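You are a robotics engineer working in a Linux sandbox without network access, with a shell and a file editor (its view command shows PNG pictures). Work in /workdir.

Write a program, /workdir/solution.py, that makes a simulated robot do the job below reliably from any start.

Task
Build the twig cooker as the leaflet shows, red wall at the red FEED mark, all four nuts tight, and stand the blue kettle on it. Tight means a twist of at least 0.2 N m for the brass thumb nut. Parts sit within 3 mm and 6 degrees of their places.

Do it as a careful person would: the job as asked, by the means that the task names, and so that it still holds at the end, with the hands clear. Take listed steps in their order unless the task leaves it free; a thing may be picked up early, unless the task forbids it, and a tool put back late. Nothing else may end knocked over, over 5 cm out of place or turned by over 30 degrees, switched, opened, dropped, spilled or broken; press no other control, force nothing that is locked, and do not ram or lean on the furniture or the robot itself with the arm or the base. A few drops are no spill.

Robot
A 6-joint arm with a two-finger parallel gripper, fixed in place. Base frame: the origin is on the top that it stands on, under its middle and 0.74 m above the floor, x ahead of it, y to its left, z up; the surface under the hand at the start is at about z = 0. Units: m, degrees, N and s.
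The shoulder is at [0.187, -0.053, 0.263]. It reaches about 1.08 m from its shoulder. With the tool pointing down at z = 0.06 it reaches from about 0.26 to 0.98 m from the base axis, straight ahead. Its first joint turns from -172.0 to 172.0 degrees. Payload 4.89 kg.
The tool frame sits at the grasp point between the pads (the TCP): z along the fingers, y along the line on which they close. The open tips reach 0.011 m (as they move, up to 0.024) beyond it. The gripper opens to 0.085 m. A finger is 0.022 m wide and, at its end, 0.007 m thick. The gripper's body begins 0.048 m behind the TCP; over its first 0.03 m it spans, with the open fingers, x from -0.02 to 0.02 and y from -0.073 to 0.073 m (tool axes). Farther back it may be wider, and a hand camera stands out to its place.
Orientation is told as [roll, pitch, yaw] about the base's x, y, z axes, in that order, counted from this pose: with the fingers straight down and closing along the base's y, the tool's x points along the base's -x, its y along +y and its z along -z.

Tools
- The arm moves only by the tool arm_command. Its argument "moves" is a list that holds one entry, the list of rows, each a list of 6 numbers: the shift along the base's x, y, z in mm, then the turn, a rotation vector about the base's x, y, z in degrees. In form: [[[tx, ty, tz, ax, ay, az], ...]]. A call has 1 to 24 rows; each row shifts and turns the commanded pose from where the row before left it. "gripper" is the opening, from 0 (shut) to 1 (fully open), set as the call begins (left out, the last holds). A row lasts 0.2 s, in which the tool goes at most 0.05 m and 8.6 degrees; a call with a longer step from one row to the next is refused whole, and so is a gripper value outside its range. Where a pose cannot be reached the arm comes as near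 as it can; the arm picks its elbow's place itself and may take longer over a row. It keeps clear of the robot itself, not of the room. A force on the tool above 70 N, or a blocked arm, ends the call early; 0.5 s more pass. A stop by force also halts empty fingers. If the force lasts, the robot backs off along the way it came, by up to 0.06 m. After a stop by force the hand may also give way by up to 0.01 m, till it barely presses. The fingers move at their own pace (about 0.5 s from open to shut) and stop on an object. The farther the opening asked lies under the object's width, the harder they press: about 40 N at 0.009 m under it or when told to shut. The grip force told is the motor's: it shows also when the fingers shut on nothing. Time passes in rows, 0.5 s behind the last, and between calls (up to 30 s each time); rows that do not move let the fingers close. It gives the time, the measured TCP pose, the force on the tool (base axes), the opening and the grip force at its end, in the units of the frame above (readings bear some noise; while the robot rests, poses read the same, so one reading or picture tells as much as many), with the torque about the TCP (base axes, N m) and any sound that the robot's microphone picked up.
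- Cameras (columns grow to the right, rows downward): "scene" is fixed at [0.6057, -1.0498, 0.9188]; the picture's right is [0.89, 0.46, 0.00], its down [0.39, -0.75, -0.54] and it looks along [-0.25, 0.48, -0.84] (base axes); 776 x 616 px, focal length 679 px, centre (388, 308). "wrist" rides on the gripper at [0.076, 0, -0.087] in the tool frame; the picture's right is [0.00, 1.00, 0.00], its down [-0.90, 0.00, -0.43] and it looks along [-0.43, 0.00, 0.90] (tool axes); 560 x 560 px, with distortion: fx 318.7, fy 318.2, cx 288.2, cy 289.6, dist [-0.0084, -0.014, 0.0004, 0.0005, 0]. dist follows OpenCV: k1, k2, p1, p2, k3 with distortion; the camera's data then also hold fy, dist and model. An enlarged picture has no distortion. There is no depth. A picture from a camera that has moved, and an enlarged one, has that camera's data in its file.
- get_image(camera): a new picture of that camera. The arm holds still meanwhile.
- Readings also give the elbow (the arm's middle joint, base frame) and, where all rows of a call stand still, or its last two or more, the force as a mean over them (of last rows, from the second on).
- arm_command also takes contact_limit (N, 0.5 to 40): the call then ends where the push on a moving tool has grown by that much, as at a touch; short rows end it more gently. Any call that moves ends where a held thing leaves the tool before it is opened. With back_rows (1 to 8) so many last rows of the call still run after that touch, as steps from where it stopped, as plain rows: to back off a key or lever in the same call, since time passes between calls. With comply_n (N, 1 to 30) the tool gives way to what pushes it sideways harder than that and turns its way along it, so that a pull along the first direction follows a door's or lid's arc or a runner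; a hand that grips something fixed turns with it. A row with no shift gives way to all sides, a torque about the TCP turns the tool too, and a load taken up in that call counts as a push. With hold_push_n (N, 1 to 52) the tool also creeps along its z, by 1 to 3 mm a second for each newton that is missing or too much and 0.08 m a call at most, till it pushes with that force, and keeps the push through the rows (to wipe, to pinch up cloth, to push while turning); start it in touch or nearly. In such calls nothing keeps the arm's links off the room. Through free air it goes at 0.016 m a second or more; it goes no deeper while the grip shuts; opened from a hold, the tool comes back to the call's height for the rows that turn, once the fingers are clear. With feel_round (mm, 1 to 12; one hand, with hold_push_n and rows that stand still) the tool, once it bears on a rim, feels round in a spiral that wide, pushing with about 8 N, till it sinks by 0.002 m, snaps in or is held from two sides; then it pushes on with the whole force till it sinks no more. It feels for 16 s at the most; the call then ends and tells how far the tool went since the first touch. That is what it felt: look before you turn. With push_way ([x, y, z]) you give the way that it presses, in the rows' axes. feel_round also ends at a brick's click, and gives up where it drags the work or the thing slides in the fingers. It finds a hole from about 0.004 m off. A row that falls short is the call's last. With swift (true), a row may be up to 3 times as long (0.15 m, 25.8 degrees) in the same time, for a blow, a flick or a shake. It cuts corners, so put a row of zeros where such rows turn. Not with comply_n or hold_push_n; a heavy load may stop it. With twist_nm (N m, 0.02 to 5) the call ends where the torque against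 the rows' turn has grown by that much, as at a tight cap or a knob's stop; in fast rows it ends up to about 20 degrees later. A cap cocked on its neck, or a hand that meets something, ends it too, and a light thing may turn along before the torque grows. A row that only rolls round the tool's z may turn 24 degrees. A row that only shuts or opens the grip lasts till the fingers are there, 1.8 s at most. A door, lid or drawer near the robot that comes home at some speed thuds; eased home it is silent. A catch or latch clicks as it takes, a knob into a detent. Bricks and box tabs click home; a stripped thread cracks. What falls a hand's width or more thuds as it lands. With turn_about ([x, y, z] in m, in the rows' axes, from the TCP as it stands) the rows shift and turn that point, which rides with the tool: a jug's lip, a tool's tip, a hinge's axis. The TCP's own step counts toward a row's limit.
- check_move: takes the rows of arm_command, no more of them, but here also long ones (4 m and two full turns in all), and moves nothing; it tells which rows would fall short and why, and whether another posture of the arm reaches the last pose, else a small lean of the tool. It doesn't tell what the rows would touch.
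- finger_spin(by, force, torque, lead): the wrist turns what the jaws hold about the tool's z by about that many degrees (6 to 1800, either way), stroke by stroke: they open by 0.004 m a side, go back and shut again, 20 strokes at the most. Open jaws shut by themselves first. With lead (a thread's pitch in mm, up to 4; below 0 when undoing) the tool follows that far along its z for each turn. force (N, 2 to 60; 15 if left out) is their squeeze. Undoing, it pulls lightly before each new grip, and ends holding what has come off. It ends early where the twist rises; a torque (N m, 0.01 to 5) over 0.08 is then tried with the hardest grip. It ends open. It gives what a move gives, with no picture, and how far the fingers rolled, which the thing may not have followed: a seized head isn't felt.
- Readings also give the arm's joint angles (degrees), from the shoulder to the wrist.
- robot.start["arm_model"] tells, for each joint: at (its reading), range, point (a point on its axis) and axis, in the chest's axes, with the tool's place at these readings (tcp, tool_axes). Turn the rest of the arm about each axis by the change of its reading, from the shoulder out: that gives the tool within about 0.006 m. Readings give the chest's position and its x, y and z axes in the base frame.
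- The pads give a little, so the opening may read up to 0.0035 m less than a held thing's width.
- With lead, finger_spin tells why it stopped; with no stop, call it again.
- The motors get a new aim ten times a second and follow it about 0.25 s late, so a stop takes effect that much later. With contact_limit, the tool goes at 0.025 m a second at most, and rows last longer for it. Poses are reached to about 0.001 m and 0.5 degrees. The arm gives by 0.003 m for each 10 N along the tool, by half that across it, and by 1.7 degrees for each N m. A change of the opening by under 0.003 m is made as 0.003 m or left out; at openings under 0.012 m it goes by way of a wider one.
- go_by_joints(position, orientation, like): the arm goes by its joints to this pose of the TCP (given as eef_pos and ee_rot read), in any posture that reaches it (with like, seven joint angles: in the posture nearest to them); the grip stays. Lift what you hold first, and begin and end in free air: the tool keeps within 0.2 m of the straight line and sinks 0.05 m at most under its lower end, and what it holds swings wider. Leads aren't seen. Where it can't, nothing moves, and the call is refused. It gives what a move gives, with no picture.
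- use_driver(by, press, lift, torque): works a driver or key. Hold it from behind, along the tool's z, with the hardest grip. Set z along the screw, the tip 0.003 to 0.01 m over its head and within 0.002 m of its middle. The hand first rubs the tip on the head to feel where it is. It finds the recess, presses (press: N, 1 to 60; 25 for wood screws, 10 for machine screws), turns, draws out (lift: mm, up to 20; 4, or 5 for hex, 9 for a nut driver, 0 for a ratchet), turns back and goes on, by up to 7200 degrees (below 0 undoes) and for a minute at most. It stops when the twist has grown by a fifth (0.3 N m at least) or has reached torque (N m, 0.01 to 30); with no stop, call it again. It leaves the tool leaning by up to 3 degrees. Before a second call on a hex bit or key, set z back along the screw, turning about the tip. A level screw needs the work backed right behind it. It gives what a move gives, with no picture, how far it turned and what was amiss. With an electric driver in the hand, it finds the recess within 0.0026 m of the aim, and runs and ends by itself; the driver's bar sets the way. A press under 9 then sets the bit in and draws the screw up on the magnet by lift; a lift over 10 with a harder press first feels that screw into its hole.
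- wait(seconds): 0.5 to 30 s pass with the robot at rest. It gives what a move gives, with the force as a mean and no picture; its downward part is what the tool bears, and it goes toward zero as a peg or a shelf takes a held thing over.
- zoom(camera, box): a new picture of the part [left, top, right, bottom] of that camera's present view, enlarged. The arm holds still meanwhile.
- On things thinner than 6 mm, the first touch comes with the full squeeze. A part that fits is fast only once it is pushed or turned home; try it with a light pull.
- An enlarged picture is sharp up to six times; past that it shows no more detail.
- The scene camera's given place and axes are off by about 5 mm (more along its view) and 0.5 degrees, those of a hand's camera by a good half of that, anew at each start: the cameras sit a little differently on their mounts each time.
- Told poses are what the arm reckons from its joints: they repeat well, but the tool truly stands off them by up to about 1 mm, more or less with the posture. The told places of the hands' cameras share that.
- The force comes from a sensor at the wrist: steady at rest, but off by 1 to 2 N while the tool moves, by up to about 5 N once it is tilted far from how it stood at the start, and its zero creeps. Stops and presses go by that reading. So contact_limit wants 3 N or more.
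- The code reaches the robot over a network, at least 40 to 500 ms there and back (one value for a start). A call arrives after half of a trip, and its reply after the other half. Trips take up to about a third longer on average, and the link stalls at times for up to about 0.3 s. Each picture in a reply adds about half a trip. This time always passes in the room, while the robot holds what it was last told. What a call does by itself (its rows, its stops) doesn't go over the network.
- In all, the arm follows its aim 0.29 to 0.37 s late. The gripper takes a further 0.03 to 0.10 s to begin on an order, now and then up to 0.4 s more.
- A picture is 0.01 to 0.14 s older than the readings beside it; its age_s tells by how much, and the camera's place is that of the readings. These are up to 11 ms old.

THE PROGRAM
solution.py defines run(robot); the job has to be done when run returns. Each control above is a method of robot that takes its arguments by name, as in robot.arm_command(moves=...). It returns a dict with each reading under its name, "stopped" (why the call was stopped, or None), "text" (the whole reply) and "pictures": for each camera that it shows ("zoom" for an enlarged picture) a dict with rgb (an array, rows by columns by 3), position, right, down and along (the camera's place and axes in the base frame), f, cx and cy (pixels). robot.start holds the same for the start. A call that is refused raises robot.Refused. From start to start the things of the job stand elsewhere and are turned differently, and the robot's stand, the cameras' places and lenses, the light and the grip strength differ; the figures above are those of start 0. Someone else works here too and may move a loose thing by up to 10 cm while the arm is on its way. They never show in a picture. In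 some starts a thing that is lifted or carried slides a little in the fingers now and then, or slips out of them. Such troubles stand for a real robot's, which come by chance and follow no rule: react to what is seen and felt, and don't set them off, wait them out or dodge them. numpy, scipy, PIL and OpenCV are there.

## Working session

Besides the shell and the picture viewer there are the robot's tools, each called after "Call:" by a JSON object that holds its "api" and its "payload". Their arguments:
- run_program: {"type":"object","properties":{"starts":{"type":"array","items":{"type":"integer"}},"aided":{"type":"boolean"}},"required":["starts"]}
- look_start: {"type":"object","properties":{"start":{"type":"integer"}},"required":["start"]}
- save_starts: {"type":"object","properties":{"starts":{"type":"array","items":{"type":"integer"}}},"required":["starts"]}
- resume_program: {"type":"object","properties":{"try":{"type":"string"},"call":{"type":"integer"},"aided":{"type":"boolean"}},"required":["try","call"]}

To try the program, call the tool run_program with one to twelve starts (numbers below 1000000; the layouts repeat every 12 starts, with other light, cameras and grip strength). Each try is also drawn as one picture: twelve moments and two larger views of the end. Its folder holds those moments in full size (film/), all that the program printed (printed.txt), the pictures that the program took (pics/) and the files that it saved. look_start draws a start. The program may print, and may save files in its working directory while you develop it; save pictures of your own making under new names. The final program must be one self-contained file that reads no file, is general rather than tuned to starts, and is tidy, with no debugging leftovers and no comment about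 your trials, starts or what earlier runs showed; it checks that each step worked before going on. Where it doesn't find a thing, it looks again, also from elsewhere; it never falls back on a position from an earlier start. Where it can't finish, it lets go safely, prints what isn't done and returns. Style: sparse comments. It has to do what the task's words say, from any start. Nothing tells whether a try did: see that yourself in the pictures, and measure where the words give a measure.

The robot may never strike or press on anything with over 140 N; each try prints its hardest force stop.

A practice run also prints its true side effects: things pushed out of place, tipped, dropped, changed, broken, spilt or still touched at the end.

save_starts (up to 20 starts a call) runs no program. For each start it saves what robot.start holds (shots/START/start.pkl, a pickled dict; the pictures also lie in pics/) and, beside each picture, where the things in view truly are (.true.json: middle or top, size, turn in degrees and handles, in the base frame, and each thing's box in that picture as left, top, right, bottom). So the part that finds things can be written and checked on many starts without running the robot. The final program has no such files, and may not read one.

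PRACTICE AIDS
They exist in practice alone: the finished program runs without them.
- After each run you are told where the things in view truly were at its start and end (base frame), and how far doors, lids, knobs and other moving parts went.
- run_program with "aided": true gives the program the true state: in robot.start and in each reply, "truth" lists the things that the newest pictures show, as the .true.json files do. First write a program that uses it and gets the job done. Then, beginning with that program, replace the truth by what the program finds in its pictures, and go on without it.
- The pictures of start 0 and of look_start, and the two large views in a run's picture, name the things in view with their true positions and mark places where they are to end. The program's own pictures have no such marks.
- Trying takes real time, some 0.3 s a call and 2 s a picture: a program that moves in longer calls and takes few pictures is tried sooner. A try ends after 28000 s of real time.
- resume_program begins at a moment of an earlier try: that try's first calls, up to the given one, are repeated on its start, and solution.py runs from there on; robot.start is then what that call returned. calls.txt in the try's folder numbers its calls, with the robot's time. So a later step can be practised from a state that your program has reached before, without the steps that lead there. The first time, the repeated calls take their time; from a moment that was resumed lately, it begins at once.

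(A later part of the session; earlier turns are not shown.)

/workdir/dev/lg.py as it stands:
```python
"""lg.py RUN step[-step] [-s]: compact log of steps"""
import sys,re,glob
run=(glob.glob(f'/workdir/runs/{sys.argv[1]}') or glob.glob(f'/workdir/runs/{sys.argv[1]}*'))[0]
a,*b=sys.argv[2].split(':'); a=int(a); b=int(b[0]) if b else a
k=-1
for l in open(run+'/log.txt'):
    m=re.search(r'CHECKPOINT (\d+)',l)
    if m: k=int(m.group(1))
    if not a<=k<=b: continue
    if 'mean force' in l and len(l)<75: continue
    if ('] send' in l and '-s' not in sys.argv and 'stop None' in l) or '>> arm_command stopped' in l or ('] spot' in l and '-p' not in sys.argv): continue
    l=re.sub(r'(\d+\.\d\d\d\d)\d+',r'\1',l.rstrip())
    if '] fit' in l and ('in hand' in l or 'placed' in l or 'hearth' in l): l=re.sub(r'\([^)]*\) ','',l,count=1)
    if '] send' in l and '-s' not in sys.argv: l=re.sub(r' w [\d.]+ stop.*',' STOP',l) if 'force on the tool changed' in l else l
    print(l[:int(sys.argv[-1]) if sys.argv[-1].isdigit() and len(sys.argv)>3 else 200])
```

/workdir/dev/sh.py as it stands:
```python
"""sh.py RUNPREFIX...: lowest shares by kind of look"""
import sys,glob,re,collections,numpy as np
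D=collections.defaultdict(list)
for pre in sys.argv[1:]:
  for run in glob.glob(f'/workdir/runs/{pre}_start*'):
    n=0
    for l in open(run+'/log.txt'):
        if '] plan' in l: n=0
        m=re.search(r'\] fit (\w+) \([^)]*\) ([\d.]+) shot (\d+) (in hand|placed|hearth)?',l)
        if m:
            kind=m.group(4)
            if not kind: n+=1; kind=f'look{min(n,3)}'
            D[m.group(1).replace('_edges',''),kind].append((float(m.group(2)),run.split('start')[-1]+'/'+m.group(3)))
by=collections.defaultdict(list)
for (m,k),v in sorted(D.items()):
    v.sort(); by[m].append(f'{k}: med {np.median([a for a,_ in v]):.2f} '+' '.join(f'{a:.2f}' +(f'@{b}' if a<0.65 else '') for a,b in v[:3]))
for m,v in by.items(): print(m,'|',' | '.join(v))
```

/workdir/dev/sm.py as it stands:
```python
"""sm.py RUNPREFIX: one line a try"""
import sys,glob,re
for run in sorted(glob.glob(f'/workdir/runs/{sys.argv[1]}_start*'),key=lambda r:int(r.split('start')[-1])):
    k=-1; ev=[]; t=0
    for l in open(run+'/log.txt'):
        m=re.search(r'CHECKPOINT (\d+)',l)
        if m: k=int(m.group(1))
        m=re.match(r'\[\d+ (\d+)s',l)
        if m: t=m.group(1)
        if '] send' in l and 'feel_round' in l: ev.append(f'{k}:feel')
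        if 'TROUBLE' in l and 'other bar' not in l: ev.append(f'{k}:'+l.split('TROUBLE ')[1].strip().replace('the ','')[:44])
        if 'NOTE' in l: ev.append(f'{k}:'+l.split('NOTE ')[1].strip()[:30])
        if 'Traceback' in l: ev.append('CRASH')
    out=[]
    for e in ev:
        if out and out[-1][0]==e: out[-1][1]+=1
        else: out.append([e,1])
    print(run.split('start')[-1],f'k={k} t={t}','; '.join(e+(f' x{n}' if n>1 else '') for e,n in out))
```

Call:
{"api": "run_program", "payload": {"starts": [26,36,29,30,31,24,39,37,40,44,45,46], "aided": true}}

```text
start 26: the program ran to its end; ended at 1163 s after 608 calls; force stops 0; side effects: none; picture: runs/015_start26/film.png
truly, at the start (base frame, m): cooker hearth middle [0.506, -0.31, 0.065], turned 8.0 degrees; grooved post middle [0.083, -0.489, 0.062], turned 9.0 degrees; grooved post middle [0.133, -0.481, 0.062], turned 9.0 degrees; grooved post middle [0.072, -0.42, 0.062], turned 9.0 degrees; grooved post middle [0.121, -0.412, 0.062], turned 9.0 degrees; feed wall middle [0.241, -0.401, 0.06], turned 3.0 degrees; vented wall middle [0.238, -0.351, 0.06], turned 3.0 degrees; vented wall middle [0.235, -0.302, 0.06], turned 3.0 degrees; vented wall middle [0.232, -0.252, 0.06], turned 3.0 degrees; ash pan middle [0.684, -0.443, 0.012], turned 2.0 degrees; fire grate middle [0.835, -0.45, 0.014], turned 12.0 degrees; top plate middle [0.713, -0.235, 0.01], turned -1.0 degrees; pot bar middle [0.246, -0.502, 0.022], turned 3.0 degrees; pot bar middle [0.243, -0.452, 0.022], turned 3.0 degrees; blue billy kettle middle [0.89, -0.28, 0.06], turned 72.0 degrees; brass thumb nut middle [0.36, -0.416, 0.009], turned 6.0 degrees
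truly, at the end (base frame, m): cooker hearth middle [0.505, -0.309, 0.065], turned 8.0 degrees; grooved post middle [0.577, -0.353, 0.062], turned 98.0 degrees; grooved post middle [0.449, -0.372, 0.062], turned 8.0 degrees; grooved post middle [0.559, -0.225, 0.062], turned 9.0 degrees; feed wall middle [0.513, -0.362, 0.062], turned 8.0 degrees; vented wall middle [0.569, -0.29, 0.062], turned -82.0 degrees; vented wall middle [0.44, -0.309, 0.062], turned -82.0 degrees; vented wall middle [0.494, -0.234, 0.062], turned 8.0 degrees; ash pan middle [0.504, -0.298, 0.024], turned -28.0 degrees; fire grate middle [0.504, -0.298, 0.044], turned 9.0 degrees; top plate middle [0.504, -0.298, 0.121], turned 8.0 degrees; pot bar middle [0.504, -0.298, 0.135], turned 8.0 degrees; pot bar middle [0.504, -0.299, 0.135], turned -82.0 degrees; blue billy kettle middle [0.514, -0.297, 0.206], turned 9.0 degrees; brass thumb nut middle [0.43, -0.243, 0.124], turned -36.0 degrees; brass thumb nut middle [0.559, -0.225, 0.124], turned -79.0 degrees
the nut is not where it was; trying again

start 36: the program ran to its end; ended at 1393 s after 618 calls; force stops 0; side effects: none; picture: runs/015_start36/film.png
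truly, at the start (base frame, m): cooker hearth middle [0.278, -0.517, 0.065], turned 85.0 degrees; grooved post middle [0.353, -0.955, 0.062], turned 62.0 degrees; grooved post middle [0.377, -0.911, 0.062], turned 62.0 degrees; grooved post middle [0.292, -0.922, 0.062], turned 62.0 degrees; grooved post middle [0.315, -0.878, 0.062], turned 62.0 degrees; feed wall middle [0.393, -0.727, 0.06], turned 86.0 degrees; vented wall middle [0.343, -0.723, 0.06], turned 86.0 degrees; vented wall middle [0.293, -0.719, 0.06], turned 86.0 degrees; vented wall middle [0.243, -0.715, 0.06], turned 86.0 degrees; ash pan middle [0.446, -0.292, 0.012], turned 84.0 degrees; fire grate middle [0.448, -0.118, 0.014], turned 95.0 degrees; top plate middle [0.239, -0.276, 0.01], turned 87.0 degrees; pot bar middle [0.493, -0.735, 0.022], turned 86.0 degrees; pot bar middle [0.444, -0.731, 0.022], turned 86.0 degrees; blue billy kettle middle [0.198, -0.107, 0.06], turned 167.0 degrees; brass thumb nut middle [0.503, -0.608, 0.009], turned 83.0 degrees
truly, at the end (base frame, m): cooker hearth middle [0.277, -0.516, 0.065], turned 85.0 degrees; grooved post middle [0.326, -0.586, 0.062], turned -4.0 degrees; grooved post middle [0.337, -0.456, 0.062], turned 85.0 degrees; grooved post middle [0.197, -0.575, 0.062], turned 84.0 degrees; feed wall middle [0.331, -0.522, 0.062], turned 85.0 degrees; vented wall middle [0.261, -0.581, 0.062], turned 175.0 degrees; vented wall middle [0.202, -0.51, 0.062], turned 85.0 degrees; ash pan middle [0.267, -0.516, 0.024], turned 60.0 degrees; fire grate middle [0.267, -0.515, 0.044], turned 85.0 degrees; top plate middle [0.267, -0.515, 0.121], turned 85.0 degrees; pot bar middle [0.267, -0.515, 0.135], turned 85.0 degrees; pot bar middle [0.267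, -0.515, 0.135], turned 176.0 degrees; blue billy kettle middle [0.267, -0.505, 0.206], turned 85.0 degrees; brass thumb nut middle [0.326, -0.586, 0.124], turned 39.0 degrees; brass thumb nut middle [0.337, -0.456, 0.124], turned 26.0 degrees; brass thumb nut middle [0.196, -0.575, 0.124], turned -168.0 degrees

start 29: the program ran to its end; ended at 1444 s after 635 calls; force stops 0; side effects: none; picture: runs/015_start29/film.png
truly, at the start (base frame, m): cooker hearth middle [0.547, 0.149, 0.065], turned 40.0 degrees; grooved post middle [0.332, -0.212, 0.062], turned 34.0 degrees; grooved post middle [0.373, -0.184, 0.062], turned 34.0 degrees; grooved post middle [0.293, -0.154, 0.062], turned 34.0 degrees; grooved post middle [0.334, -0.126, 0.062], turned 34.0 degrees; feed wall middle [0.439, -0.052, 0.06], turned 44.0 degrees; vented wall middle [0.404, -0.016, 0.06], turned 44.0 degrees; vented wall middle [0.37, 0.02, 0.06], turned 44.0 degrees; vented wall middle [0.335, 0.057, 0.06], turned 44.0 degrees; ash pan middle [0.787, 0.158, 0.012], turned 49.0 degrees; fire grate middle [0.934, 0.323, 0.014], turned 55.0 degrees; top plate middle [0.698, 0.312, 0.01], turned 39.0 degrees; pot bar middle [0.508, -0.125, 0.022], turned 44.0 degrees; pot bar middle [0.474, -0.089, 0.022], turned 44.0 degrees; blue billy kettle middle [0.755, 0.506, 0.06], turned 129.0 degrees; brass thumb nut middle [0.636, 0.032, 0.009], turned 24.0 degrees
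truly, at the end (base frame, m): cooker hearth middle [0.545, 0.149, 0.065], turned 40.0 degrees; grooved post middle [0.629, 0.149, 0.062], turned -140.0 degrees; grooved post middle [0.53, 0.065, 0.062], turned 39.0 degrees; grooved post middle [0.546, 0.249, 0.062], turned 131.0 degrees; feed wall middle [0.581, 0.107, 0.062], turned 40.0 degrees; vented wall middle [0.588, 0.2, 0.062], turned -50.0 degrees; vented wall middle [0.488, 0.115, 0.062], turned -50.0 degrees; ash pan middle [0.538, 0.157, 0.024], turned 80.0 degrees; fire grate middle [0.538, 0.157, 0.044], turned 40.0 degrees; top plate middle [0.538, 0.157, 0.121], turned 40.0 degrees; pot bar middle [0.538, 0.158, 0.135], turned 40.0 degrees; pot bar middle [0.538, 0.158, 0.135], turned -50.0 degrees; blue billy kettle middle [0.545, 0.163, 0.206], turned 40.0 degrees; brass thumb nut middle [0.546, 0.249, 0.124], turned -49.0 degrees; brass thumb nut middle [0.629, 0.149, 0.124], turned 44.0 degrees; brass thumb nut middle [0.446, 0.165, 0.124], turned 5.0 degrees
the grate is not where it was; trying again
the arm did not get to [0.934 0.32  0.3  ]: None; trying again

start 30: the program ran to its end; ended at 1245 s after 600 calls; force stops 0; side effects: none; picture: runs/015_start30/film.png
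truly, at the start (base frame, m): cooker hearth middle [0.324, -0.52, 0.065], turned 97.0 degrees; grooved post middle [0.37, -0.939, 0.062], turned 72.0 degrees; grooved post middle [0.385, -0.891, 0.062], turned 72.0 degrees; grooved post middle [0.303, -0.918, 0.062], turned 72.0 degrees; grooved post middle [0.318, -0.87, 0.062], turned 72.0 degrees; feed wall middle [0.398, -0.741, 0.06], turned 97.0 degrees; vented wall middle [0.349, -0.747, 0.06], turned 97.0 degrees; vented wall middle [0.299, -0.753, 0.06], turned 97.0 degrees; vented wall middle [0.249, -0.76, 0.06], turned 97.0 degrees; ash pan middle [0.462, -0.314, 0.012], turned 85.0 degrees; fire grate middle [0.416, -0.128, 0.014], turned 83.0 degrees; top plate middle [0.239, -0.307, 0.01], turned 107.0 degrees; pot bar middle [0.499, -0.729, 0.022], turned 97.0 degrees; pot bar middle [0.449, -0.735, 0.022], turned 97.0 degrees; blue billy kettle middle [0.24, -0.138, 0.06], turned 179.0 degrees; brass thumb nut middle [0.472, -0.601, 0.009], turned 88.0 degrees
truly, at the end (base frame, m): cooker hearth middle [0.323, -0.519, 0.065], turned 97.0 degrees; grooved post middle [0.385, -0.578, 0.062], turned 7.0 degrees; grooved post middle [0.37, -0.448, 0.062], turned 97.0 degrees; grooved post middle [0.241, -0.463, 0.062], turned 97.0 degrees; grooved post middle [0.256, -0.593, 0.062], turned 97.0 degrees; feed wall middle [0.378, -0.514, 0.062], turned 97.0 degrees; vented wall middle [0.306, -0.456, 0.062], turned -173.0 degrees; vented wall middle [0.321, -0.585, 0.062], turned -174.0 degrees; vented wall middle [0.248, -0.529, 0.062], turned 97.0 degrees; ash pan middle [0.313, -0.52, 0.024], turned 53.0 degrees; fire grate middle [0.313, -0.521, 0.044], turned 96.0 degrees; top plate middle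 [0.313, -0.52, 0.121], turned -173.0 degrees; pot bar middle [0.313, -0.52, 0.135], turned 97.0 degrees; pot bar middle [0.314, -0.521, 0.135], turned -173.0 degrees; blue billy kettle middle [0.311, -0.51, 0.206], turned 97.0 degrees; brass thumb nut middle [0.385, -0.578, 0.124], turned 44.0 degrees

start 31: the program ran to its end; ended at 1307 s after 631 calls; force stops 0; side effects: none; picture: runs/015_start31/film.png
truly, at the start (base frame, m): cooker hearth middle [0.323, -0.534, 0.065], turned 97.0 degrees; grooved post middle [0.426, -0.9, 0.062], turned 101.0 degrees; grooved post middle [0.416, -0.85, 0.062], turned 101.0 degrees; grooved post middle [0.357, -0.913, 0.062], turned 101.0 degrees; grooved post middle [0.347, -0.863, 0.062], turned 101.0 degrees; feed wall middle [0.378, -0.72, 0.06], turned 98.0 degrees; vented wall middle [0.329, -0.727, 0.06], turned 98.0 degrees; vented wall middle [0.279, -0.734, 0.06], turned 98.0 degrees; vented wall middle [0.23, -0.741, 0.06], turned 98.0 degrees; ash pan middle [0.441, -0.304, 0.012], turned 84.0 degrees; fire grate middle [0.46, -0.15, 0.014], turned 78.0 degrees; top plate middle [0.235, -0.319, 0.01], turned 79.0 degrees; pot bar middle [0.479, -0.706, 0.022], turned 98.0 degrees; pot bar middle [0.429, -0.713, 0.022], turned 98.0 degrees; blue billy kettle middle [0.299, -0.125, 0.06], turned -179.0 degrees; brass thumb nut middle [0.496, -0.612, 0.009], turned 85.0 degrees
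truly, at the end (base frame, m): cooker hearth middle [0.323, -0.533, 0.065], turned 97.0 degrees; grooved post middle [0.385, -0.592, 0.062], turned 97.0 degrees; grooved post middle [0.239, -0.477, 0.062], turned 98.0 degrees; grooved post middle [0.369, -0.462, 0.062], turned 96.0 degrees; grooved post middle [0.256, -0.607, 0.062], turned 96.0 degrees; feed wall middle [0.377, -0.528, 0.062], turned 97.0 degrees; vented wall middle [0.304, -0.47, 0.062], turned -173.0 degrees; vented wall middle [0.321, -0.6, 0.062], turned -173.0 degrees; ash pan middle [0.313, -0.534, 0.024], turned 55.0 degrees; fire grate middle [0.312, -0.535, 0.044], turned 96.0 degrees; top plate middle [0.312, -0.534, 0.121], turned 97.0 degrees; pot bar middle [0.313, -0.534, 0.135], turned 97.0 degrees; pot bar middle [0.313, -0.534, 0.135], turned -173.0 degrees; blue billy kettle middle [0.311, -0.524, 0.206], turned 97.0 degrees; brass thumb nut middle [0.384, -0.592, 0.124], turned 65.0 degrees; brass thumb nut middle [0.369, -0.462, 0.124], turned 67.0 degrees

start 24: the program ran to its end; ended at 1087 s after 610 calls; force stops 0; side effects: none; picture: runs/015_start24/film.png
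truly, at the start (base frame, m): cooker hearth middle [0.278, -0.517, 0.065], turned 85.0 degrees; grooved post middle [0.353, -0.955, 0.062], turned 62.0 degrees; grooved post middle [0.377, -0.911, 0.062], turned 62.0 degrees; grooved post middle [0.292, -0.922, 0.062], turned 62.0 degrees; grooved post middle [0.315, -0.878, 0.062], turned 62.0 degrees; feed wall middle [0.393, -0.727, 0.06], turned 86.0 degrees; vented wall middle [0.343, -0.723, 0.06], turned 86.0 degrees; vented wall middle [0.293, -0.719, 0.06], turned 86.0 degrees; vented wall middle [0.243, -0.715, 0.06], turned 86.0 degrees; ash pan middle [0.446, -0.292, 0.012], turned 84.0 degrees; fire grate middle [0.448, -0.118, 0.014], turned 95.0 degrees; top plate middle [0.239, -0.276, 0.01], turned 87.0 degrees; pot bar middle [0.493, -0.735, 0.022], turned 86.0 degrees; pot bar middle [0.444, -0.731, 0.022], turned 86.0 degrees; blue billy kettle middle [0.198, -0.107, 0.06], turned 167.0 degrees; brass thumb nut middle [0.503, -0.608, 0.009], turned 83.0 degrees
truly, at the end (base frame, m): cooker hearth middle [0.277, -0.516, 0.065], turned 85.0 degrees; grooved post middle [0.325, -0.586, 0.062], turned -5.0 degrees; grooved post middle [0.336, -0.456, 0.062], turned 85.0 degrees; grooved post middle [0.207, -0.445, 0.062], turned 85.0 degrees; feed wall middle [0.331, -0.521, 0.062], turned 85.0 degrees; vented wall middle [0.271, -0.45, 0.062], turned 175.0 degrees; vented wall middle [0.26, -0.58, 0.062], turned 175.0 degrees; fire grate middle [0.267, -0.515, 0.044], turned 85.0 degrees; top plate middle [0.266, -0.516, 0.121], turned 85.0 degrees; pot bar middle [0.265, -0.516, 0.135], turned 85.0 degrees; pot bar middle [0.265, -0.516, 0.135], turned 176.0 degrees; blue billy kettle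 middle [0.268, -0.504, 0.206], turned 86.0 degrees; brass thumb nut middle [0.326, -0.585, 0.124], turned 38.0 degrees; brass thumb nut middle [0.337, -0.456, 0.124], turned 83.0 degrees; brass thumb nut middle [0.196, -0.575, 0.124], turned -170.0 degrees; brass thumb nut middle [0.207, -0.445, 0.124], turned 39.0 degrees
this is the other bar; trying again

start 39: the program ran to its end; ended at 1461 s after 596 calls; force stops 0; side effects: none; picture: runs/015_start39/film.png
truly, at the start (base frame, m): cooker hearth middle [0.554, 0.098, 0.065], turned 46.0 degrees; grooved post middle [0.329, -0.225, 0.062], turned 49.0 degrees; grooved post middle [0.362, -0.187, 0.062], turned 49.0 degrees; grooved post middle [0.276, -0.179, 0.062], turned 49.0 degrees; grooved post middle [0.309, -0.141, 0.062], turned 49.0 degrees; feed wall middle [0.419, -0.069, 0.06], turned 37.0 degrees; vented wall middle [0.389, -0.029, 0.06], turned 37.0 degrees; vented wall middle [0.359, 0.011, 0.06], turned 37.0 degrees; vented wall middle [0.329, 0.051, 0.06], turned 37.0 degrees; ash pan middle [0.821, 0.165, 0.012], turned 49.0 degrees; fire grate middle [0.872, 0.337, 0.014], turned 20.0 degrees; top plate middle [0.66, 0.303, 0.01], turned 48.0 degrees; pot bar middle [0.48, -0.15, 0.022], turned 37.0 degrees; pot bar middle [0.45, -0.11, 0.022], turned 37.0 degrees; blue billy kettle middle [0.728, 0.49, 0.06], turned 135.0 degrees; brass thumb nut middle [0.606, -0.088, 0.009], turned 35.0 degrees
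truly, at the end (base frame, m): cooker hearth middle [0.553, 0.098, 0.065], turned 47.0 degrees; grooved post middle [0.638, 0.108, 0.062], turned 137.0 degrees; grooved post middle [0.548, 0.014, 0.062], turned 46.0 degrees; grooved post middle [0.453, 0.103, 0.062], turned 137.0 degrees; grooved post middle [0.543, 0.198, 0.062], turned 136.0 degrees; feed wall middle [0.593, 0.061, 0.062], turned 46.0 degrees; vented wall middle [0.59, 0.153, 0.062], turned -43.0 degrees; vented wall middle [0.501, 0.058, 0.062], turned -44.0 degrees; ash pan middle [0.546, 0.107, 0.024], turned 20.0 degrees; fire grate middle [0.545, 0.106, 0.044], turned 46.0 degrees; top plate middle [0.545, 0.106, 0.121], turned 46.0 degrees; pot bar middle [0.545, 0.106, 0.135], turned 46.0 degrees; pot bar middle [0.546, 0.106, 0.135], turned -44.0 degrees; blue billy kettle middle [0.553, 0.113, 0.206], turned 47.0 degrees; brass thumb nut middle [0.454, 0.103, 0.124], turned 16.0 degrees; brass thumb nut middle [0.543, 0.197, 0.124], turned -67.0 degrees

start 37: the program ran to its end; ended at 1191 s after 622 calls; force stops 0; side effects: none; picture: runs/015_start37/film.png
truly, at the start (base frame, m): cooker hearth middle [0.309, -0.528, 0.065], turned 75.0 degrees; grooved post middle [0.358, -0.946, 0.062], turned 81.0 degrees; grooved post middle [0.366, -0.897, 0.062], turned 81.0 degrees; grooved post middle [0.289, -0.936, 0.062], turned 81.0 degrees; grooved post middle [0.297, -0.886, 0.062], turned 81.0 degrees; feed wall middle [0.385, -0.761, 0.06], turned 92.0 degrees; vented wall middle [0.335, -0.763, 0.06], turned 92.0 degrees; vented wall middle [0.285, -0.764, 0.06], turned 92.0 degrees; vented wall middle [0.235, -0.766, 0.06], turned 92.0 degrees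; ash pan middle [0.429, -0.313, 0.012], turned 73.0 degrees; fire grate middle [0.429, -0.127, 0.014], turned 85.0 degrees; top plate middle [0.261, -0.284, 0.01], turned 92.0 degrees; pot bar middle [0.486, -0.758, 0.022], turned 92.0 degrees; pot bar middle [0.436, -0.76, 0.022], turned 92.0 degrees; blue billy kettle middle [0.25, -0.092, 0.06], turned 161.0 degrees; brass thumb nut middle [0.496, -0.598, 0.009], turned 87.0 degrees
truly, at the end (base frame, m): cooker hearth middle [0.308, -0.527, 0.065], turned 75.0 degrees; grooved post middle [0.344, -0.604, 0.062], turned -17.0 degrees; grooved post middle [0.377, -0.479, 0.062], turned 74.0 degrees; grooved post middle [0.218, -0.57, 0.062], turned 75.0 degrees; feed wall middle [0.361, -0.542, 0.062], turned 75.0 degrees; vented wall middle [0.281, -0.587, 0.062], turned 165.0 degrees; ash pan middle [0.298, -0.524, 0.024], turned 16.0 degrees; fire grate middle [0.298, -0.525, 0.044], turned 75.0 degrees; top plate middle [0.298, -0.524, 0.121], turned 75.0 degrees; pot bar middle [0.297, -0.524, 0.135], turned 75.0 degrees; pot bar middle [0.297, -0.524, 0.135], turned 165.0 degrees; blue billy kettle middle [0.3, -0.514, 0.206], turned 75.0 degrees; brass thumb nut middle [0.344, -0.604, 0.124], turned 40.0 degrees; brass thumb nut middle [0.378, -0.479, 0.124], turned 24.0 degrees; brass thumb nut middle [0.252, -0.445, 0.124], turned 70.0 degrees; brass thumb nut middle [0.218, -0.57, 0.124], turned 5.0 degrees
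the nut is not where it was; trying again

start 40: the program ran to its end; ended at 1082 s after 595 calls; force stops 0; side effects: none; picture: runs/015_start40/film.png
truly, at the start (base frame, m): cooker hearth middle [0.316, -0.539, 0.065], turned 83.0 degrees; grooved post middle [0.314, -0.902, 0.062], turned 100.0 degrees; grooved post middle [0.305, -0.852, 0.062], turned 100.0 degrees; grooved post middle [0.245, -0.914, 0.062], turned 100.0 degrees; grooved post middle [0.236, -0.865, 0.062], turned 100.0 degrees; feed wall middle [0.32, -0.722, 0.06], turned 85.0 degrees; vented wall middle [0.27, -0.718, 0.06], turned 85.0 degrees; vented wall middle [0.22, -0.714, 0.06], turned 85.0 degrees; vented wall middle [0.17, -0.71, 0.06], turned 85.0 degrees; ash pan middle [0.409, -0.331, 0.012], turned 91.0 degrees; fire grate middle [0.457, -0.166, 0.014], turned 82.0 degrees; top plate middle [0.226, -0.326, 0.01], turned 88.0 degrees; pot bar middle [0.42, -0.73, 0.022], turned 85.0 degrees; pot bar middle [0.371, -0.726, 0.022], turned 85.0 degrees; blue billy kettle middle [0.271, -0.122, 0.06], turned -170.0 degrees; brass thumb nut middle [0.483, -0.67, 0.009], turned 126.0 degrees
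truly, at the end (base frame, m): cooker hearth middle [0.315, -0.538, 0.065], turned 83.0 degrees; grooved post middle [0.36, -0.61, 0.062], turned 83.0 degrees; grooved post middle [0.248, -0.464, 0.062], turned 83.0 degrees; grooved post middle [0.377, -0.48, 0.062], turned 83.0 degrees; feed wall middle [0.369, -0.546, 0.062], turned 83.0 degrees; vented wall middle [0.312, -0.472, 0.062], turned 173.0 degrees; fire grate middle [0.305, -0.537, 0.044], turned 83.0 degrees; top plate middle [0.304, -0.537, 0.121], turned 83.0 degrees; pot bar middle [0.304, -0.537, 0.135], turned 83.0 degrees; pot bar middle [0.304, -0.537, 0.135], turned 173.0 degrees; blue billy kettle middle [0.306, -0.526, 0.206], turned 83.0 degrees; brass thumb nut middle [0.361, -0.61, 0.124], turned 107.0 degrees; brass thumb nut middle [0.377, -0.481, 0.124], turned 65.0 degrees; brass thumb nut middle [0.248, -0.464, 0.124], turned 65.0 degrees; brass thumb nut middle [0.232, -0.593, 0.124], turned 41.0 degrees; slotted block middle [0.295, -0.72, 0.016], turned 85.0 degrees

start 44: the program ran to its end; ended at 1110 s after 622 calls; force stops 0; side effects: none; picture: runs/015_start44/film.png
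truly, at the start (base frame, m): cooker hearth middle [0.296, -0.52, 0.065], turned 77.0 degrees; grooved post middle [0.38, -0.939, 0.062], turned 69.0 degrees; grooved post middle [0.398, -0.893, 0.062], turned 69.0 degrees; grooved post middle [0.314, -0.914, 0.062], turned 69.0 degrees; grooved post middle [0.332, -0.867, 0.062], turned 69.0 degrees; feed wall middle [0.379, -0.745, 0.06], turned 99.0 degrees; vented wall middle [0.33, -0.753, 0.06], turned 99.0 degrees; vented wall middle [0.28, -0.761, 0.06], turned 99.0 degrees; vented wall middle [0.231, -0.769, 0.06], turned 99.0 degrees; ash pan middle [0.43, -0.321, 0.012], turned 75.0 degrees; fire grate middle [0.419, -0.12, 0.014], turned 103.0 degrees; top plate middle [0.237, -0.3, 0.01], turned 75.0 degrees; pot bar middle [0.479, -0.728, 0.022], turned 99.0 degrees; pot bar middle [0.43, -0.736, 0.022], turned 99.0 degrees; blue billy kettle middle [0.212, -0.092, 0.06], turned -166.0 degrees; brass thumb nut middle [0.499, -0.631, 0.009], turned 87.0 degrees
truly, at the end (base frame, m): cooker hearth middle [0.296, -0.518, 0.065], turned 77.0 degrees; grooved post middle [0.334, -0.594, 0.062], turned -13.0 degrees; grooved post middle [0.363, -0.467, 0.062], turned 77.0 degrees; grooved post middle [0.207, -0.565, 0.062], turned 77.0 degrees; feed wall middle [0.348, -0.531, 0.062], turned 77.0 degrees; vented wall middle [0.272, -0.58, 0.062], turned 167.0 degrees; ash pan middle [0.285, -0.516, 0.024], turned 46.0 degrees; fire grate middle [0.285, -0.516, 0.044], turned 77.0 degrees; top plate middle [0.286, -0.516, 0.121], turned 78.0 degrees; pot bar middle [0.286, -0.516, 0.135], turned 77.0 degrees; pot bar middle [0.286, -0.516, 0.135], turned 167.0 degrees; blue billy kettle middle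 [0.287, -0.505, 0.206], turned 78.0 degrees; brass thumb nut middle [0.334, -0.594, 0.124], turned 71.0 degrees; brass thumb nut middle [0.363, -0.467, 0.124], turned 4.0 degrees; brass thumb nut middle [0.236, -0.438, 0.124], turned 36.0 degrees; brass thumb nut middle [0.208, -0.565, 0.124], turned 33.0 degrees

start 45: the program ran to its end; ended at 1115 s after 616 calls; force stops 0; side effects: none; picture: runs/015_start45/film.png
truly, at the start (base frame, m): cooker hearth middle [0.289, -0.531, 0.065], turned 104.0 degrees; grooved post middle [0.281, -0.898, 0.062], turned 99.0 degrees; grooved post middle [0.273, -0.849, 0.062], turned 99.0 degrees; grooved post middle [0.212, -0.909, 0.062], turned 99.0 degrees; grooved post middle [0.204, -0.86, 0.062], turned 99.0 degrees; feed wall middle [0.345, -0.735, 0.06], turned 83.0 degrees; vented wall middle [0.295, -0.728, 0.06], turned 83.0 degrees; vented wall middle [0.246, -0.722, 0.06], turned 83.0 degrees; vented wall middle [0.196, -0.715, 0.06], turned 83.0 degrees; ash pan middle [0.4, -0.316, 0.012], turned 90.0 degrees; fire grate middle [0.435, -0.122, 0.014], turned 79.0 degrees; top plate middle [0.227, -0.301, 0.01], turned 73.0 degrees; pot bar middle [0.445, -0.748, 0.022], turned 83.0 degrees; pot bar middle [0.395, -0.741, 0.022], turned 83.0 degrees; blue billy kettle middle [0.231, -0.085, 0.06], turned 153.0 degrees; brass thumb nut middle [0.469, -0.635, 0.009], turned 87.0 degrees
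truly, at the end (base frame, m): cooker hearth middle [0.288, -0.53, 0.065], turned 104.0 degrees; grooved post middle [0.356, -0.581, 0.062], turned 104.0 degrees; grooved post middle [0.325, -0.455, 0.062], turned 104.0 degrees; grooved post middle [0.23, -0.612, 0.062], turned 104.0 degrees; feed wall middle [0.34, -0.517, 0.062], turned 104.0 degrees; vented wall middle [0.262, -0.47, 0.062], turned 14.0 degrees; vented wall middle [0.293, -0.596, 0.062], turned 14.0 degrees; fire grate middle [0.277, -0.534, 0.044], turned 104.0 degrees; top plate middle [0.277, -0.533, 0.121], turned 14.0 degrees; pot bar middle [0.278, -0.533, 0.135], turned 104.0 degrees; pot bar middle [0.278, -0.533, 0.135], turned 13.0 degrees; blue billy kettle middle [0.275, -0.522, 0.206], turned 104.0 degrees; brass thumb nut middle [0.356, -0.581, 0.124], turned 80.0 degrees; brass thumb nut middle [0.325, -0.454, 0.124], turned 81.0 degrees; brass thumb nut middle [0.199, -0.486, 0.124], turned 44.0 degrees; brass thumb nut middle [0.23, -0.612, 0.124], turned 49.0 degrees
this is the other bar; trying again

start 46: the program ran to its end; ended at 1431 s after 608 calls; force stops 0; side effects: none; picture: runs/015_start46/film.png
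truly, at the start (base frame, m): cooker hearth middle [0.293, -0.542, 0.065], turned 85.0 degrees; grooved post middle [0.319, -0.915, 0.062], turned 97.0 degrees; grooved post middle [0.313, -0.866, 0.062], turned 97.0 degrees; grooved post middle [0.25, -0.924, 0.062], turned 97.0 degrees; grooved post middle [0.243, -0.875, 0.062], turned 97.0 degrees; feed wall middle [0.361, -0.732, 0.06], turned 103.0 degrees; vented wall middle [0.312, -0.743, 0.06], turned 103.0 degrees; vented wall middle [0.263, -0.754, 0.06], turned 103.0 degrees; vented wall middle [0.215, -0.765, 0.06], turned 103.0 degrees; ash pan middle [0.42, -0.311, 0.012], turned 102.0 degrees; fire grate middle [0.456, -0.132, 0.014], turned 76.0 degrees; top plate middle [0.246, -0.288, 0.01], turned 95.0 degrees; pot bar middle [0.46, -0.71, 0.022], turned 103.0 degrees; pot bar middle [0.411, -0.721, 0.022], turned 103.0 degrees; blue billy kettle middle [0.198, -0.089, 0.06], turned -158.0 degrees; brass thumb nut middle [0.46, -0.611, 0.009], turned 82.0 degrees
truly, at the end (base frame, m): cooker hearth middle [0.293, -0.541, 0.065], turned 85.0 degrees; grooved post middle [0.341, -0.61, 0.062], turned 88.0 degrees; grooved post middle [0.352, -0.481, 0.062], turned 84.0 degrees; grooved post middle [0.211, -0.599, 0.062], turned 85.0 degrees; feed wall middle [0.346, -0.546, 0.062], turned 85.0 degrees; vented wall middle [0.287, -0.476, 0.062], turned 175.0 degrees; vented wall middle [0.276, -0.605, 0.062], turned 175.0 degrees; ash pan middle [0.282, -0.54, 0.024], turned 78.0 degrees; fire grate middle [0.282, -0.54, 0.044], turned 85.0 degrees; top plate middle [0.282, -0.54, 0.121], turned 85.0 degrees; pot bar middle [0.281, -0.54, 0.135], turned 85.0 degrees; pot bar middle [0.281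, -0.54, 0.135], turned 175.0 degrees; blue billy kettle middle [0.283, -0.529, 0.206], turned 84.0 degrees; brass thumb nut middle [0.341, -0.611, 0.124], turned 70.0 degrees; brass thumb nut middle [0.352, -0.481, 0.124], turned 66.0 degrees; brass thumb nut middle [0.223, -0.47, 0.124], turned 171.0 degrees
the feed wall is not where it was; trying again
```

```bash
cd /workdir && python dev/sm.py 015 && python dev/sh.py 015 | cut -c1-260
```

```text
24 k=18 t=1087 10:feel; 11:feel
26 k=18 t=1163 6:second look; 7:feel; 13:nut is not where it was
29 k=18 t=1443 5:grate is not where it was; 5:arm did not get to [0.934 0.32  0.3  ]: None
30 k=18 t=1244 8:second look; 12:feel
31 k=18 t=1306 12:feel
36 k=18 t=1392 
37 k=18 t=1191 8:second look; 12:feel; 13:nut is not where it was; 13:feel
39 k=18 t=1460 15:feel x2; 16:feel
40 k=18 t=1082 14:feel
44 k=18 t=1110 13:feel
45 k=18 t=1114 12:feel; 13:feel
46 k=18 t=1430 9:feed wall is not where it was; 9:feel
bar | look1: med 1.00 0.95 1.00 1.00 | look2: med 1.00 0.93 0.95 0.98 | look3: med 1.00 0.86 0.89 0.91 | placed: med 1.00 0.95 0.98 0.98
base | look1: med 0.94 0.77 0.80 0.93
closed | hearth: med 0.94 0.80 0.80 0.81
feed_wall | look1: med 1.00 0.80 0.86 0.89 | look2: med 0.95 0.43@46/84 0.52@46/91 0.76 | look3: med 1.00 0.78 0.80 0.81 | placed: med 1.00 0.77 0.80 0.83
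grate | in hand: med 0.96 0.93 0.93 0.94 | look1: med 0.97 0.96 0.96 0.96 | look2: med 0.97 0.06@29/52 0.94 0.95 | look3: med 0.94 0.93 0.93 0.94 | placed: med 1.00 0.94 0.99 0.99
hearth | hearth: med 0.91 0.74 0.74 0.75 | look2: med 0.94 0.93 0.93 0.94
held_bar | in hand: med 1.00 0.84 0.85 0.87
held_post | in hand: med 0.96 0.73 0.73 0.74 | placed: med 0.94 0.85 0.85 0.85
held_wall | in hand: med 0.97 0.78 0.80 0.80
kettle | in hand: med 0.83 0.75 0.76 0.76 | look1: med 0.88 0.67 0.76 0.81 | look2: med 0.85 0.69 0.70 0.72 | look3: med 0.82 0.66 0.71 0.80 | placed: med 0.86 0.81 0.83 0.85
near_plate | in hand: med 0.86 0.76 0.78 0.78 | placed: med 0.86 0.79 0.83 0.84
nut | in hand: med 1.00 0.96 0.96 0.96 | look1: med 0.96 0.81 0.85 0.85 | look2: med 1.00 0.00@26/133 0.00@37/134 0.76 | look3: med 1.00 0.88 0.92 0.92 | placed: med 1.00 0.85 0.88 0.88
pan | look1: med 1.00 1.00 1.00 1.00 | look2: med 1.00 0.94 0.97 0.97 | look3: med 0.96 0.87 0.91 0.93
pan_rim | in hand: med 0.88 0.73 0.77 0.77 | placed: med 0.92 0.86 0.88 0.89
plate | look1: med 1.00 1.00 1.00 1.00 | look2: med 0.96 0.90 0.90 0.91 | look3: med 0.82 0.73 0.75 0.78
post | look1: med 1.00 0.96 1.00 1.00 | look2: med 0.92 0.78 0.78 0.78 | look3: med 1.00 0.69 0.75 0.79
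rod | hearth: med 1.00 0.90 0.92 1.00
screwed | hearth: med 1.00 1.00 1.00 1.00
wall | look1: med 1.00 1.00 1.00 1.00 | look2: med 0.99 0.91 0.93 0.93 | look3: med 0.95 0.77 0.80 0.86 | placed: med 1.00 0.89 0.91 0.94
```

```bash
cd /workdir && python dev/lg.py 015_start46 9 -p | cut -c1-170 | head -24; grep "spot feed" runs/015_start46/log.txt | head -6 | cut -c1-120; echo; python dev/lg.py 015_start29 5 | cut -c1-260 | head -16
```

```text
[255 580s] CHECKPOINT 9
[255 580s] plan feed wall 0.1 (0.00 0.00 95.00 | 180.00 0.00 -0.00) (0.00 -65.00 12.00 | 0.00 0.00 0.00) [-77.48   0.69  -0.11] [-74.91   0.51  20.3 ] 0.0477 0.028
[257 584s] fit feed_wall_edges (360.47 -732.82 10.60 | -0.00 -0.00 102.54) 0.95 shot 83  TRUE [ 0.5  0.8 -0.1] tilt 0
[259 588s] fit feed_wall_edges (361.18 -732.54 10.68 | -0.00 -0.00 101.51) 0.43 shot 84  TRUE [-0.2  0.5 -0.2] tilt 0
[259 588s] TROUBLE the feed wall is not where it was
[261 591s] truth [('feed wall', [0.361, -0.732, 0.06], 103.0, 0), ('vented wall', [0.287, -0.476, 0.062], 175.0, 0), ('vented wall', [0.276, -0.606, 0.062], 175.0, 0), ('
[270 612s] spot feed wall (361.22 -734.64 10.99 | -0.00 -0.00 102.82) 0.96 1.33
[270 612s] spot feed wall (357.52 -717.65 10.78 | -0.00 -0.00 102.83) 0.89 1.22
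[270 612s] spot feed wall (364.71 -749.89 10.91 | 0.00 -0.00 102.78) 0.69 0.99
[270 612s] spot feed wall (351.57 -690.14 10.60 | 0.00 0.00 102.11) 0.69 0.94
[270 612s] spot feed wall (29.11 -1075.08 9.98 | 0.00 -0.00 66.82) 0.54 0.79
[270 612s] spot top plate (246.49 -288.84 0.40 | 0.00 0.00 94.44) 0.99 1.46
[270 612s] spot top plate (286.41 -771.71 0.10 | -0.00 0.00 102.26) 0.3 0.48
[270 612s] spot top plate (278.09 -286.36 0.50 | 0.00 0.00 94.45) 0.29 0.46
[270 612s] spot top plate (234.29 -781.92 -0.08 | -0.00 0.00 99.65) 0.24 0.43
[270 612s] spot top plate (349.24 -759.52 0.51 | 0.00 0.00 105.07) 0.2 0.38
[270 612s] spot nut (460.52 -612.74 0.02 | 0.00 -0.00 79.80) 1.0 1.51
[270 612s] spot nut (488.36 -559.32 -0.00 | 0.00 0.00 79.80) 1.0 1.5
[270 612s] spot nut (458.08 -413.24 -0.00 | 0.00 -0.00 79.80) 1.0 1.5
[270 612s] spot nut (434.12 -567.48 -0.09 | 0.00 -0.00 79.80) 1.0 1.5
[270 612s] spot nut (197.59 -81.28 0.01 | -0.00 -0.00 79.80) 0.27 0.43
[270 612s] spot nut (190.37 -83.89 -0.01 | 0.00 -0.00 79.80) 0.2 0.32
[270 612s] spot nut (225.32 -77.26 0.00 | -0.00 -0.00 79.80) 0.19 0.31
[270 612s] spot nut (159.67 -91.75 0.00 | -0.00 0.00 79.80) 0.16 0.28
[26 52s] spot feed wall (360.17 -733.54 10.86 | -0.00 -0.00 102.63) 0.94 1.24
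[26 52s] spot feed wall (360.21 -733.75 10.85 | -0.00 0.00 102.66) 0.93 1.18
[26 52s] spot feed wall (360.08 -733.22 10.84 | -0.00 -0.00 102.54) 0.92 1.15
[26 52s] spot feed wall (368.96 -773.94 10.36 | -0.00 -0.00 102.57) 0.49 0.67
[26 52s] spot feed wall (384.27 -547.49 10.02 | -0.00 0.00 86.50) 0.36 0.53
[270 612s] spot feed wall (361.22 -734.64 10.99 | -0.00 -0.00 102.82) 0.96 1.33

[148 324s] CHECKPOINT 5
[148 324s] plan grate 3.97 (-2.95 0.00 36.74 | 180.00 10.00 180.00) (0.00 0.00 30.00 | 0.00 0.00 0.00) [  9.98   0.79 -44.71] [ -0.75   0.34 -40.  ] 0.0657 0.0067
[150 329s] fit grate_edges (934.22 322.82 0.25 | -0.00 -0.00 55.20) 0.96 shot 51  TRUE [-0.2  0.2  0.2] tilt 0
[153 337s] fit grate_edges (937.72 323.86 0.08 | -0.00 -0.00 54.98) 0.06 shot 52  TRUE [-35.7 -63.9   0.4] tilt 0
[153 337s] TROUBLE the grate is not where it was
[155 342s] truth [('feed wall', [0.439, -0.052, 0.06], 44.0, 1), ('vented wall', [0.404, -0.016, 0.06], 44.0, 1), ('vented wall', [0.37, 0.02, 0.06], 44.0, 1), ('vented wall', [0.335, 0.057, 0.06], 44
[156 344s]    >> arm_command out of reach, approached as far as the arm can: row 5 (row 5: joint 3 at its end (1 is at the shoulder); short by 0.023 m and 0.0 degrees)
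[157 346s]    >> arm_command out of reach, approached as far as the arm can: row 1 (row 1: joint 3 at its end (1 is at the shoulder); short by 0.023 m and 1.0 degrees)
[158 347s]    >> arm_command out of reach, approached as far as the arm can: row 1 (row 1: joint 3 at its end (1 is at the shoulder); short by 0.019 m and 1.0 degrees)
[159 348s]    >> arm_command out of reach, approached as far as the arm can: row 1 (row 1: joint 3 at its end (1 is at the shoulder); short by 0.017 m and 1.0 degrees)
[159 348s] TROUBLE the arm did not get to [0.934 0.32  0.3  ]: None
[160 350s]    >> arm_command out of reach, approached as far as the arm can: row 2 (row 2: joint 3 at its end (1 is at the shoulder); short by 0.011 m and 0.0 degrees)
[161 350s] truth [('feed wall', [0.439, -0.052, 0.06], 44.0, 1), ('vented wall', [0.404, -0.016, 0.06], 44.0, 1), ('vented wall', [0.37, 0.02, 0.06], 44.0, 1), ('vented wall', [0.335, 0.057, 0.06], 44
[170 366s] plan grate 0.05 (0.00 0.00 37.00 | 180.00 0.00 135.00) (0.00 0.00 30.00 | 0.00 0.00 0.00) [ 8.33  0.77 -2.03] [2.72 0.39 8.03] 0.0654 0.009
[173 381s] fit grate_edges (902.73 259.08 0.14 | -0.00 -0.00 55.25) 0.97 shot 59  TRUE [-0.7  0.9  0.4] tilt 0
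[176 389s] fit grate_edges (902.66 259.22 0.28 | -0.00 -0.00 55.27) 0.97 shot 60  TRUE [-0.7  0.8  0.2] tilt 0
```

```bash
cd /workdir && python dev/lg.py 015_start46 9 | cut -c1-170 | sed -n 8,30p; python dev/ov.py 015_start46 83 84 91 92 015_start26 80 81; for a in "26 6" "26 7" "30 8" "37 8" "39 15:16" "24 10"; do echo "-- $a"; set -- $a; python dev/lg.py 015_start$1 $2 | grep -v "plan\|CHECK\|hold vs\|notch\|lined\| fit [a-z_]* (" | cut -c1-175 | tail -n 9; done
```

```text
[272 619s] fit feed_wall_edges (360.65 -732.70 10.57 | -0.00 -0.00 102.52) 0.8 shot 90  TRUE [ 0.4  0.7 -0.1] tilt 0
[274 624s] fit feed_wall_edges (360.95 -732.59 10.51 | -0.00 -0.00 101.71) 0.52 shot 91  TRUE [ 0.   0.6 -0. ] tilt 0
[276 628s] fit feed_wall_edges (360.12 -730.61 10.74 | -0.00 -0.00 102.62) 0.78 shot 92  TRUE [ 0.9 -1.4 -0.2] tilt 0
[277 630s] hold vs nominal (2.57 -0.17 -0.03 | 0.00 -0.10 -1.02) grip 26.6 0.0021
[279 633s] fit held_wall_edges 0.9 shot 93 in hand (-0.03 -0.23 -2.81 | -0.56 0.00 0.08) TRUE [ 0.5 -1.7 -0.7] tilt 0
[283 640s] fit held_wall_edges 0.87 shot 94 in hand (-0.01 -0.30 0.01 | -0.31 -0.00 -0.07) TRUE [-0.4 -1.2 -0.3] tilt 1
[284 640s] fit hearth_edges 0.92 shot 95 hearth (0.24 0.21 -0.08 | 0.00 -0.00 0.02)
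[286 646s] lined up 2 [-0.1635 -0.0187 -0.9176] [ 0.0573 -0.1053  0.035 ]
[287 646s] fit held_wall_edges 0.87 shot 96 in hand (-0.02 -0.01 -0.55 | 0.02 -0.00 -0.01) TRUE [-0.8 -1.8 -1.2] tilt 1
[289 658s] send 24 {'contact_limit': 4} [ 0.3469 -0.5495  0.2055] F [ 0.4  0.9 -0.4] M [-0.06, 0.03, 0.03] STOP
[289 658s] bottom (0.05 -64.95 109.72 | 0.12 0.07 -0.02)
[290 668s]    >> arm_command mean force: [-0.14, 0.28, -0.61] | the tool went since the first touch: [-0.0003, 0.0006, -0.0801]
[291 674s] send 24 {'contact_limit': 6} [ 0.3468 -0.5486  0.1082] F [ 0.1 -0.4 -0.1] M [0.02, 0.0, 0.02] STOP
[291 674s] bottom (2.48 -65.29 12.46 | -0.28 -0.83 0.08)
[294 678s] fit feed_wall_edges 1.0 shot 97 placed (0.00 0.88 -0.10 | -0.06 0.00 -0.07) TRUE [ 0.3  0.2 -0.2] tilt 0
-- 26 6
[190 329s] fit held_wall_edges 0.95 shot 62 in hand (-0.13 -0.53 7.55 | 0.19 0.00 -0.06) TRUE [ 0.3  0.3 -1.4] tilt 0
[194 335s] fit held_wall_edges 1.0 shot 63 in hand (0.02 0.15 6.24 | 0.00 0.00 -0.03) TRUE [-0.2  0.6 -1.5] tilt 1
[195 335s] fit hearth_edges 0.87 shot 64 hearth (0.02 0.13 0.09 | 0.00 -0.00 -0.05)
[203 347s] fit held_wall_edges 1.0 shot 65 in hand (0.09 -0.10 10.81 | -0.05 0.00 0.01) TRUE [-0.3  0.5 -4.2] tilt 0
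[208 370s] send 14 {'contact_limit': 6} [ 0.4934 -0.2349  0.1117] F [-0.8  0.  -1.3] M [0.0, -0.11, 0.03] STOP
[208 370s] bottom (-0.18 65.17 16.05 | 0.06 0.02 -0.23)
[211 373s] fit wall_edges 1.0 shot 66 placed (-0.00 -0.09 0.14 | 0.01 -0.00 -0.18) TRUE [-0.5  0.4 -0.3] tilt 0
[211 373s] NOTE second look
[213 376s] fit wall_edges 0.89 shot 67 placed (0.01 -0.10 -0.37 | -0.01 -0.05 -0.18) TRUE [-0.4  0.4  0.2] tilt 0
-- 26 7
[222 389s] fit held_wall_edges 1.0 shot 71 in hand (-0.01 -0.55 2.70 | 0.17 -0.00 -0.04) TRUE [0.4 0.3 0.1] tilt 0
[226 396s] fit held_wall_edges 0.98 shot 72 in hand (0.03 0.19 4.27 | 0.00 -0.00 -0.04) TRUE [ 0.8 -0.5  0.3] tilt 0
[227 396s] fit hearth_edges 0.92 shot 73 hearth (0.12 -0.20 0.03 | 0.00 -0.00 -0.02)
[229 398s] fit held_wall_edges 1.0 shot 74 in hand (-0.01 -0.09 2.23 | -0.06 -0.00 0.01) TRUE [ 0.4 -0.6 -0.5] tilt 0
[231 409s] send 24 {'contact_limit': 4} [ 0.4399 -0.3093  0.2044] F [-0.9 -0.3 -1.2] M [0.04, -0.12, 0.0] STOP
[231 409s] bottom (-64.70 0.22 108.73 | 0.37 0.21 -90.13)
[233 426s] send 24 {'contact_limit': 6} [ 0.4398 -0.3089  0.1071] F [-0.6 -0.7  0.9] M [0.07, -0.1, 0.0] STOP
[233 426s] bottom (-64.79 0.48 11.43 | 0.37 0.11 -90.13)
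[236 430s] fit wall_edges 1.0 shot 75 placed (0.00 0.28 0.82 | -0.02 -0.01 -0.13) TRUE [ 0.9  0.2 -1. ] tilt 0
-- 30 8
[248 488s] fit held_wall_edges 0.98 shot 78 in hand (-0.00 0.47 4.49 | 0.07 -0.00 0.05) TRUE [ 0.2 -0.9 -9.2] tilt 0
[252 495s] fit held_wall_edges 1.0 shot 79 in hand (-0.00 0.05 5.40 | -0.09 -0.00 -0.05) TRUE [ 0.7 -0.3 -9.6] tilt 0
[253 495s] fit hearth_edges 0.84 shot 80 hearth (0.28 0.25 -0.03 | 0.00 0.00 -0.09)
[255 498s] fit held_wall_edges 1.0 shot 81 in hand (-0.01 0.09 4.48 | -0.03 -0.00 -0.01) TRUE [  1.   -0.3 -10.1] tilt 0
[259 520s] send 24 {'contact_limit': 6} [ 0.3054 -0.4572  0.1168] F [-0.6 -0.4  0.7] M [0.02, -0.11, 0.02] STOP
[259 520s] bottom (65.41 0.77 21.39 | -0.21 -0.09 90.12)
[262 522s] fit wall_edges 1.0 shot 82 placed (0.00 -0.06 2.18 | 0.00 -0.01 0.12) TRUE [ 0.2 -0.5 -2.1] tilt 0
[262 522s] NOTE second look
[264 526s] fit wall_edges 0.91 shot 83 placed (0.00 -0.04 -0.08 | 0.02 0.02 0.11) TRUE [ 0.2 -0.5  0.2] tilt 0
-- 37 8
[236 430s] fit held_wall_edges 1.0 shot 78 in hand (-0.00 -0.69 1.32 | -0.08 -0.00 -0.13) TRUE [0.7 0.2 1.1] tilt 0
[240 436s] fit held_wall_edges 1.0 shot 79 in hand (-0.02 1.12 3.95 | 0.02 0.00 0.02) TRUE [-0.1 -0.4  0.4] tilt 0
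[241 436s] fit hearth_edges 0.93 shot 80 hearth (-0.04 0.11 -0.09 | 0.00 -0.00 0.05)
[245 442s] fit held_wall_edges 1.0 shot 81 in hand (-0.02 0.17 3.56 | 0.01 0.00 -0.00) TRUE [ 0.2 -0.5  0.5] tilt 0
[251 466s] send 13 {'contact_limit': 6} [ 0.3142 -0.4619  0.1065] F [-0.6  0.2  1.6] M [0.06, 0.07, -0.02] STOP
[251 466s] bottom (65.14 -0.38 10.98 | 0.12 -0.13 89.96)
[254 469s] fit wall_edges 1.0 shot 82 placed (0.38 -0.18 3.57 | 0.01 0.10 -0.04) TRUE [ 0.9 -0.6 -3.6] tilt 0
[254 469s] NOTE second look
[256 472s] fit wall_edges 0.94 shot 83 placed (0.00 -0.14 -0.12 | 0.04 0.09 -0.04) TRUE [ 0.5 -0.5  0.1] tilt 0
-- 39 15:16
[552 1365s] fit closed_edges 0.99 shot 176 hearth (-0.22 0.39 0.09 | -0.00 0.00 -0.05)
[558 1377s] fit held_bar_edges 1.0 shot 177 in hand (-0.00 -0.04 2.13 | 0.10 0.00 -0.16) TRUE [-1.6  0.9 -0.4] tilt 180
[561 1390s] send 24 {'contact_limit': 6} [0.561  0.0897 0.171 ] F [-0.8 -0.7  1.2] M [0.06, -0.12, 0.0] STOP
[561 1390s] bottom (0.23 -0.85 134.92 | 0.08 -0.01 -89.89)
[562 1394s]    >> arm_command mean force: [-1.25, -0.73, 3.68] | the tool went since the first touch: [0.0003, -0.0002, -0.0117] | stopped in row 3: it sank and bears again, o
[562 1394s] send 3 {'hold_push_n': 6, 'feel_round': 2, 'push_way': [0, 0, -1]} [0.5615 0.0894 0.1594] F [-0.9 -0.7  0.3] M [0.08, -0.12, 0.02] w 0.0029 stop stopped in row 3: 
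[563 1396s] send 9 {'contact_limit': 6} [0.5618 0.0894 0.1594] F [-1.1 -0.2  0.5] M [-0.02, -0.23, 0.03] STOP
[563 1396s] bottom (0.63 -1.83 123.21 | 0.18 -0.31 -89.89)
[566 1400s] fit bar_edges 1.0 shot 178 placed (0.54 0.37 0.26 | -0.01 0.05 -0.07) TRUE [-0.3  0.9  0.2] tilt 180
-- 24 10
[297 510s] fit near_plate_edges 0.84 shot 97 in hand (-0.27 -0.03 0.12 | -0.02 0.03 -0.01) TRUE [ 0.8  2.1 -0.2] tilt 0
[300 517s] send 13 {'contact_limit': 6} [ 0.3004 -0.4891  0.1442] F [ 0.2 -0.4 -3.4] M [0.07, -0.16, 0.0] STOP
[300 517s] bottom (0.46 -0.80 115.21 | -0.04 0.12 0.07)
[301 517s] fit near_plate_edges 0.84 shot 98 in hand (0.35 -0.11 0.49 | -0.03 0.13 -0.00) TRUE [1.5 1.2 1.2] tilt 0
[302 525s]    >> arm_command mean force: [-1.04, -0.39, 1.63] | the tool went since the first touch: [-0.002, -0.0013, -0.0031] | stopped in row 3: it sank and bears again, or
[302 525s] send 3 {'hold_push_n': 6, 'feel_round': 3, 'push_way': [0, 0, -1]} [ 0.2984 -0.4906  0.1411] F [ 0.3 -0.2 -2.1] M [0.25, -0.06, -0.04] w 0.0059 stop stopped in row 
[303 526s] send 8 {'contact_limit': 6} [ 0.2985 -0.4903  0.1411] F [ 0.4 -0.2 -2.9] M [0.22, -0.02, -0.01] STOP
[303 526s] bottom (-0.58 1.43 111.59 | 0.17 -0.14 0.08)
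[306 529s] fit near_plate_edges 0.88 shot 99 placed (-0.94 1.16 0.19 | 0.02 -0.03 0.08) TRUE [1.2 1.7 0.7] tilt 0
```

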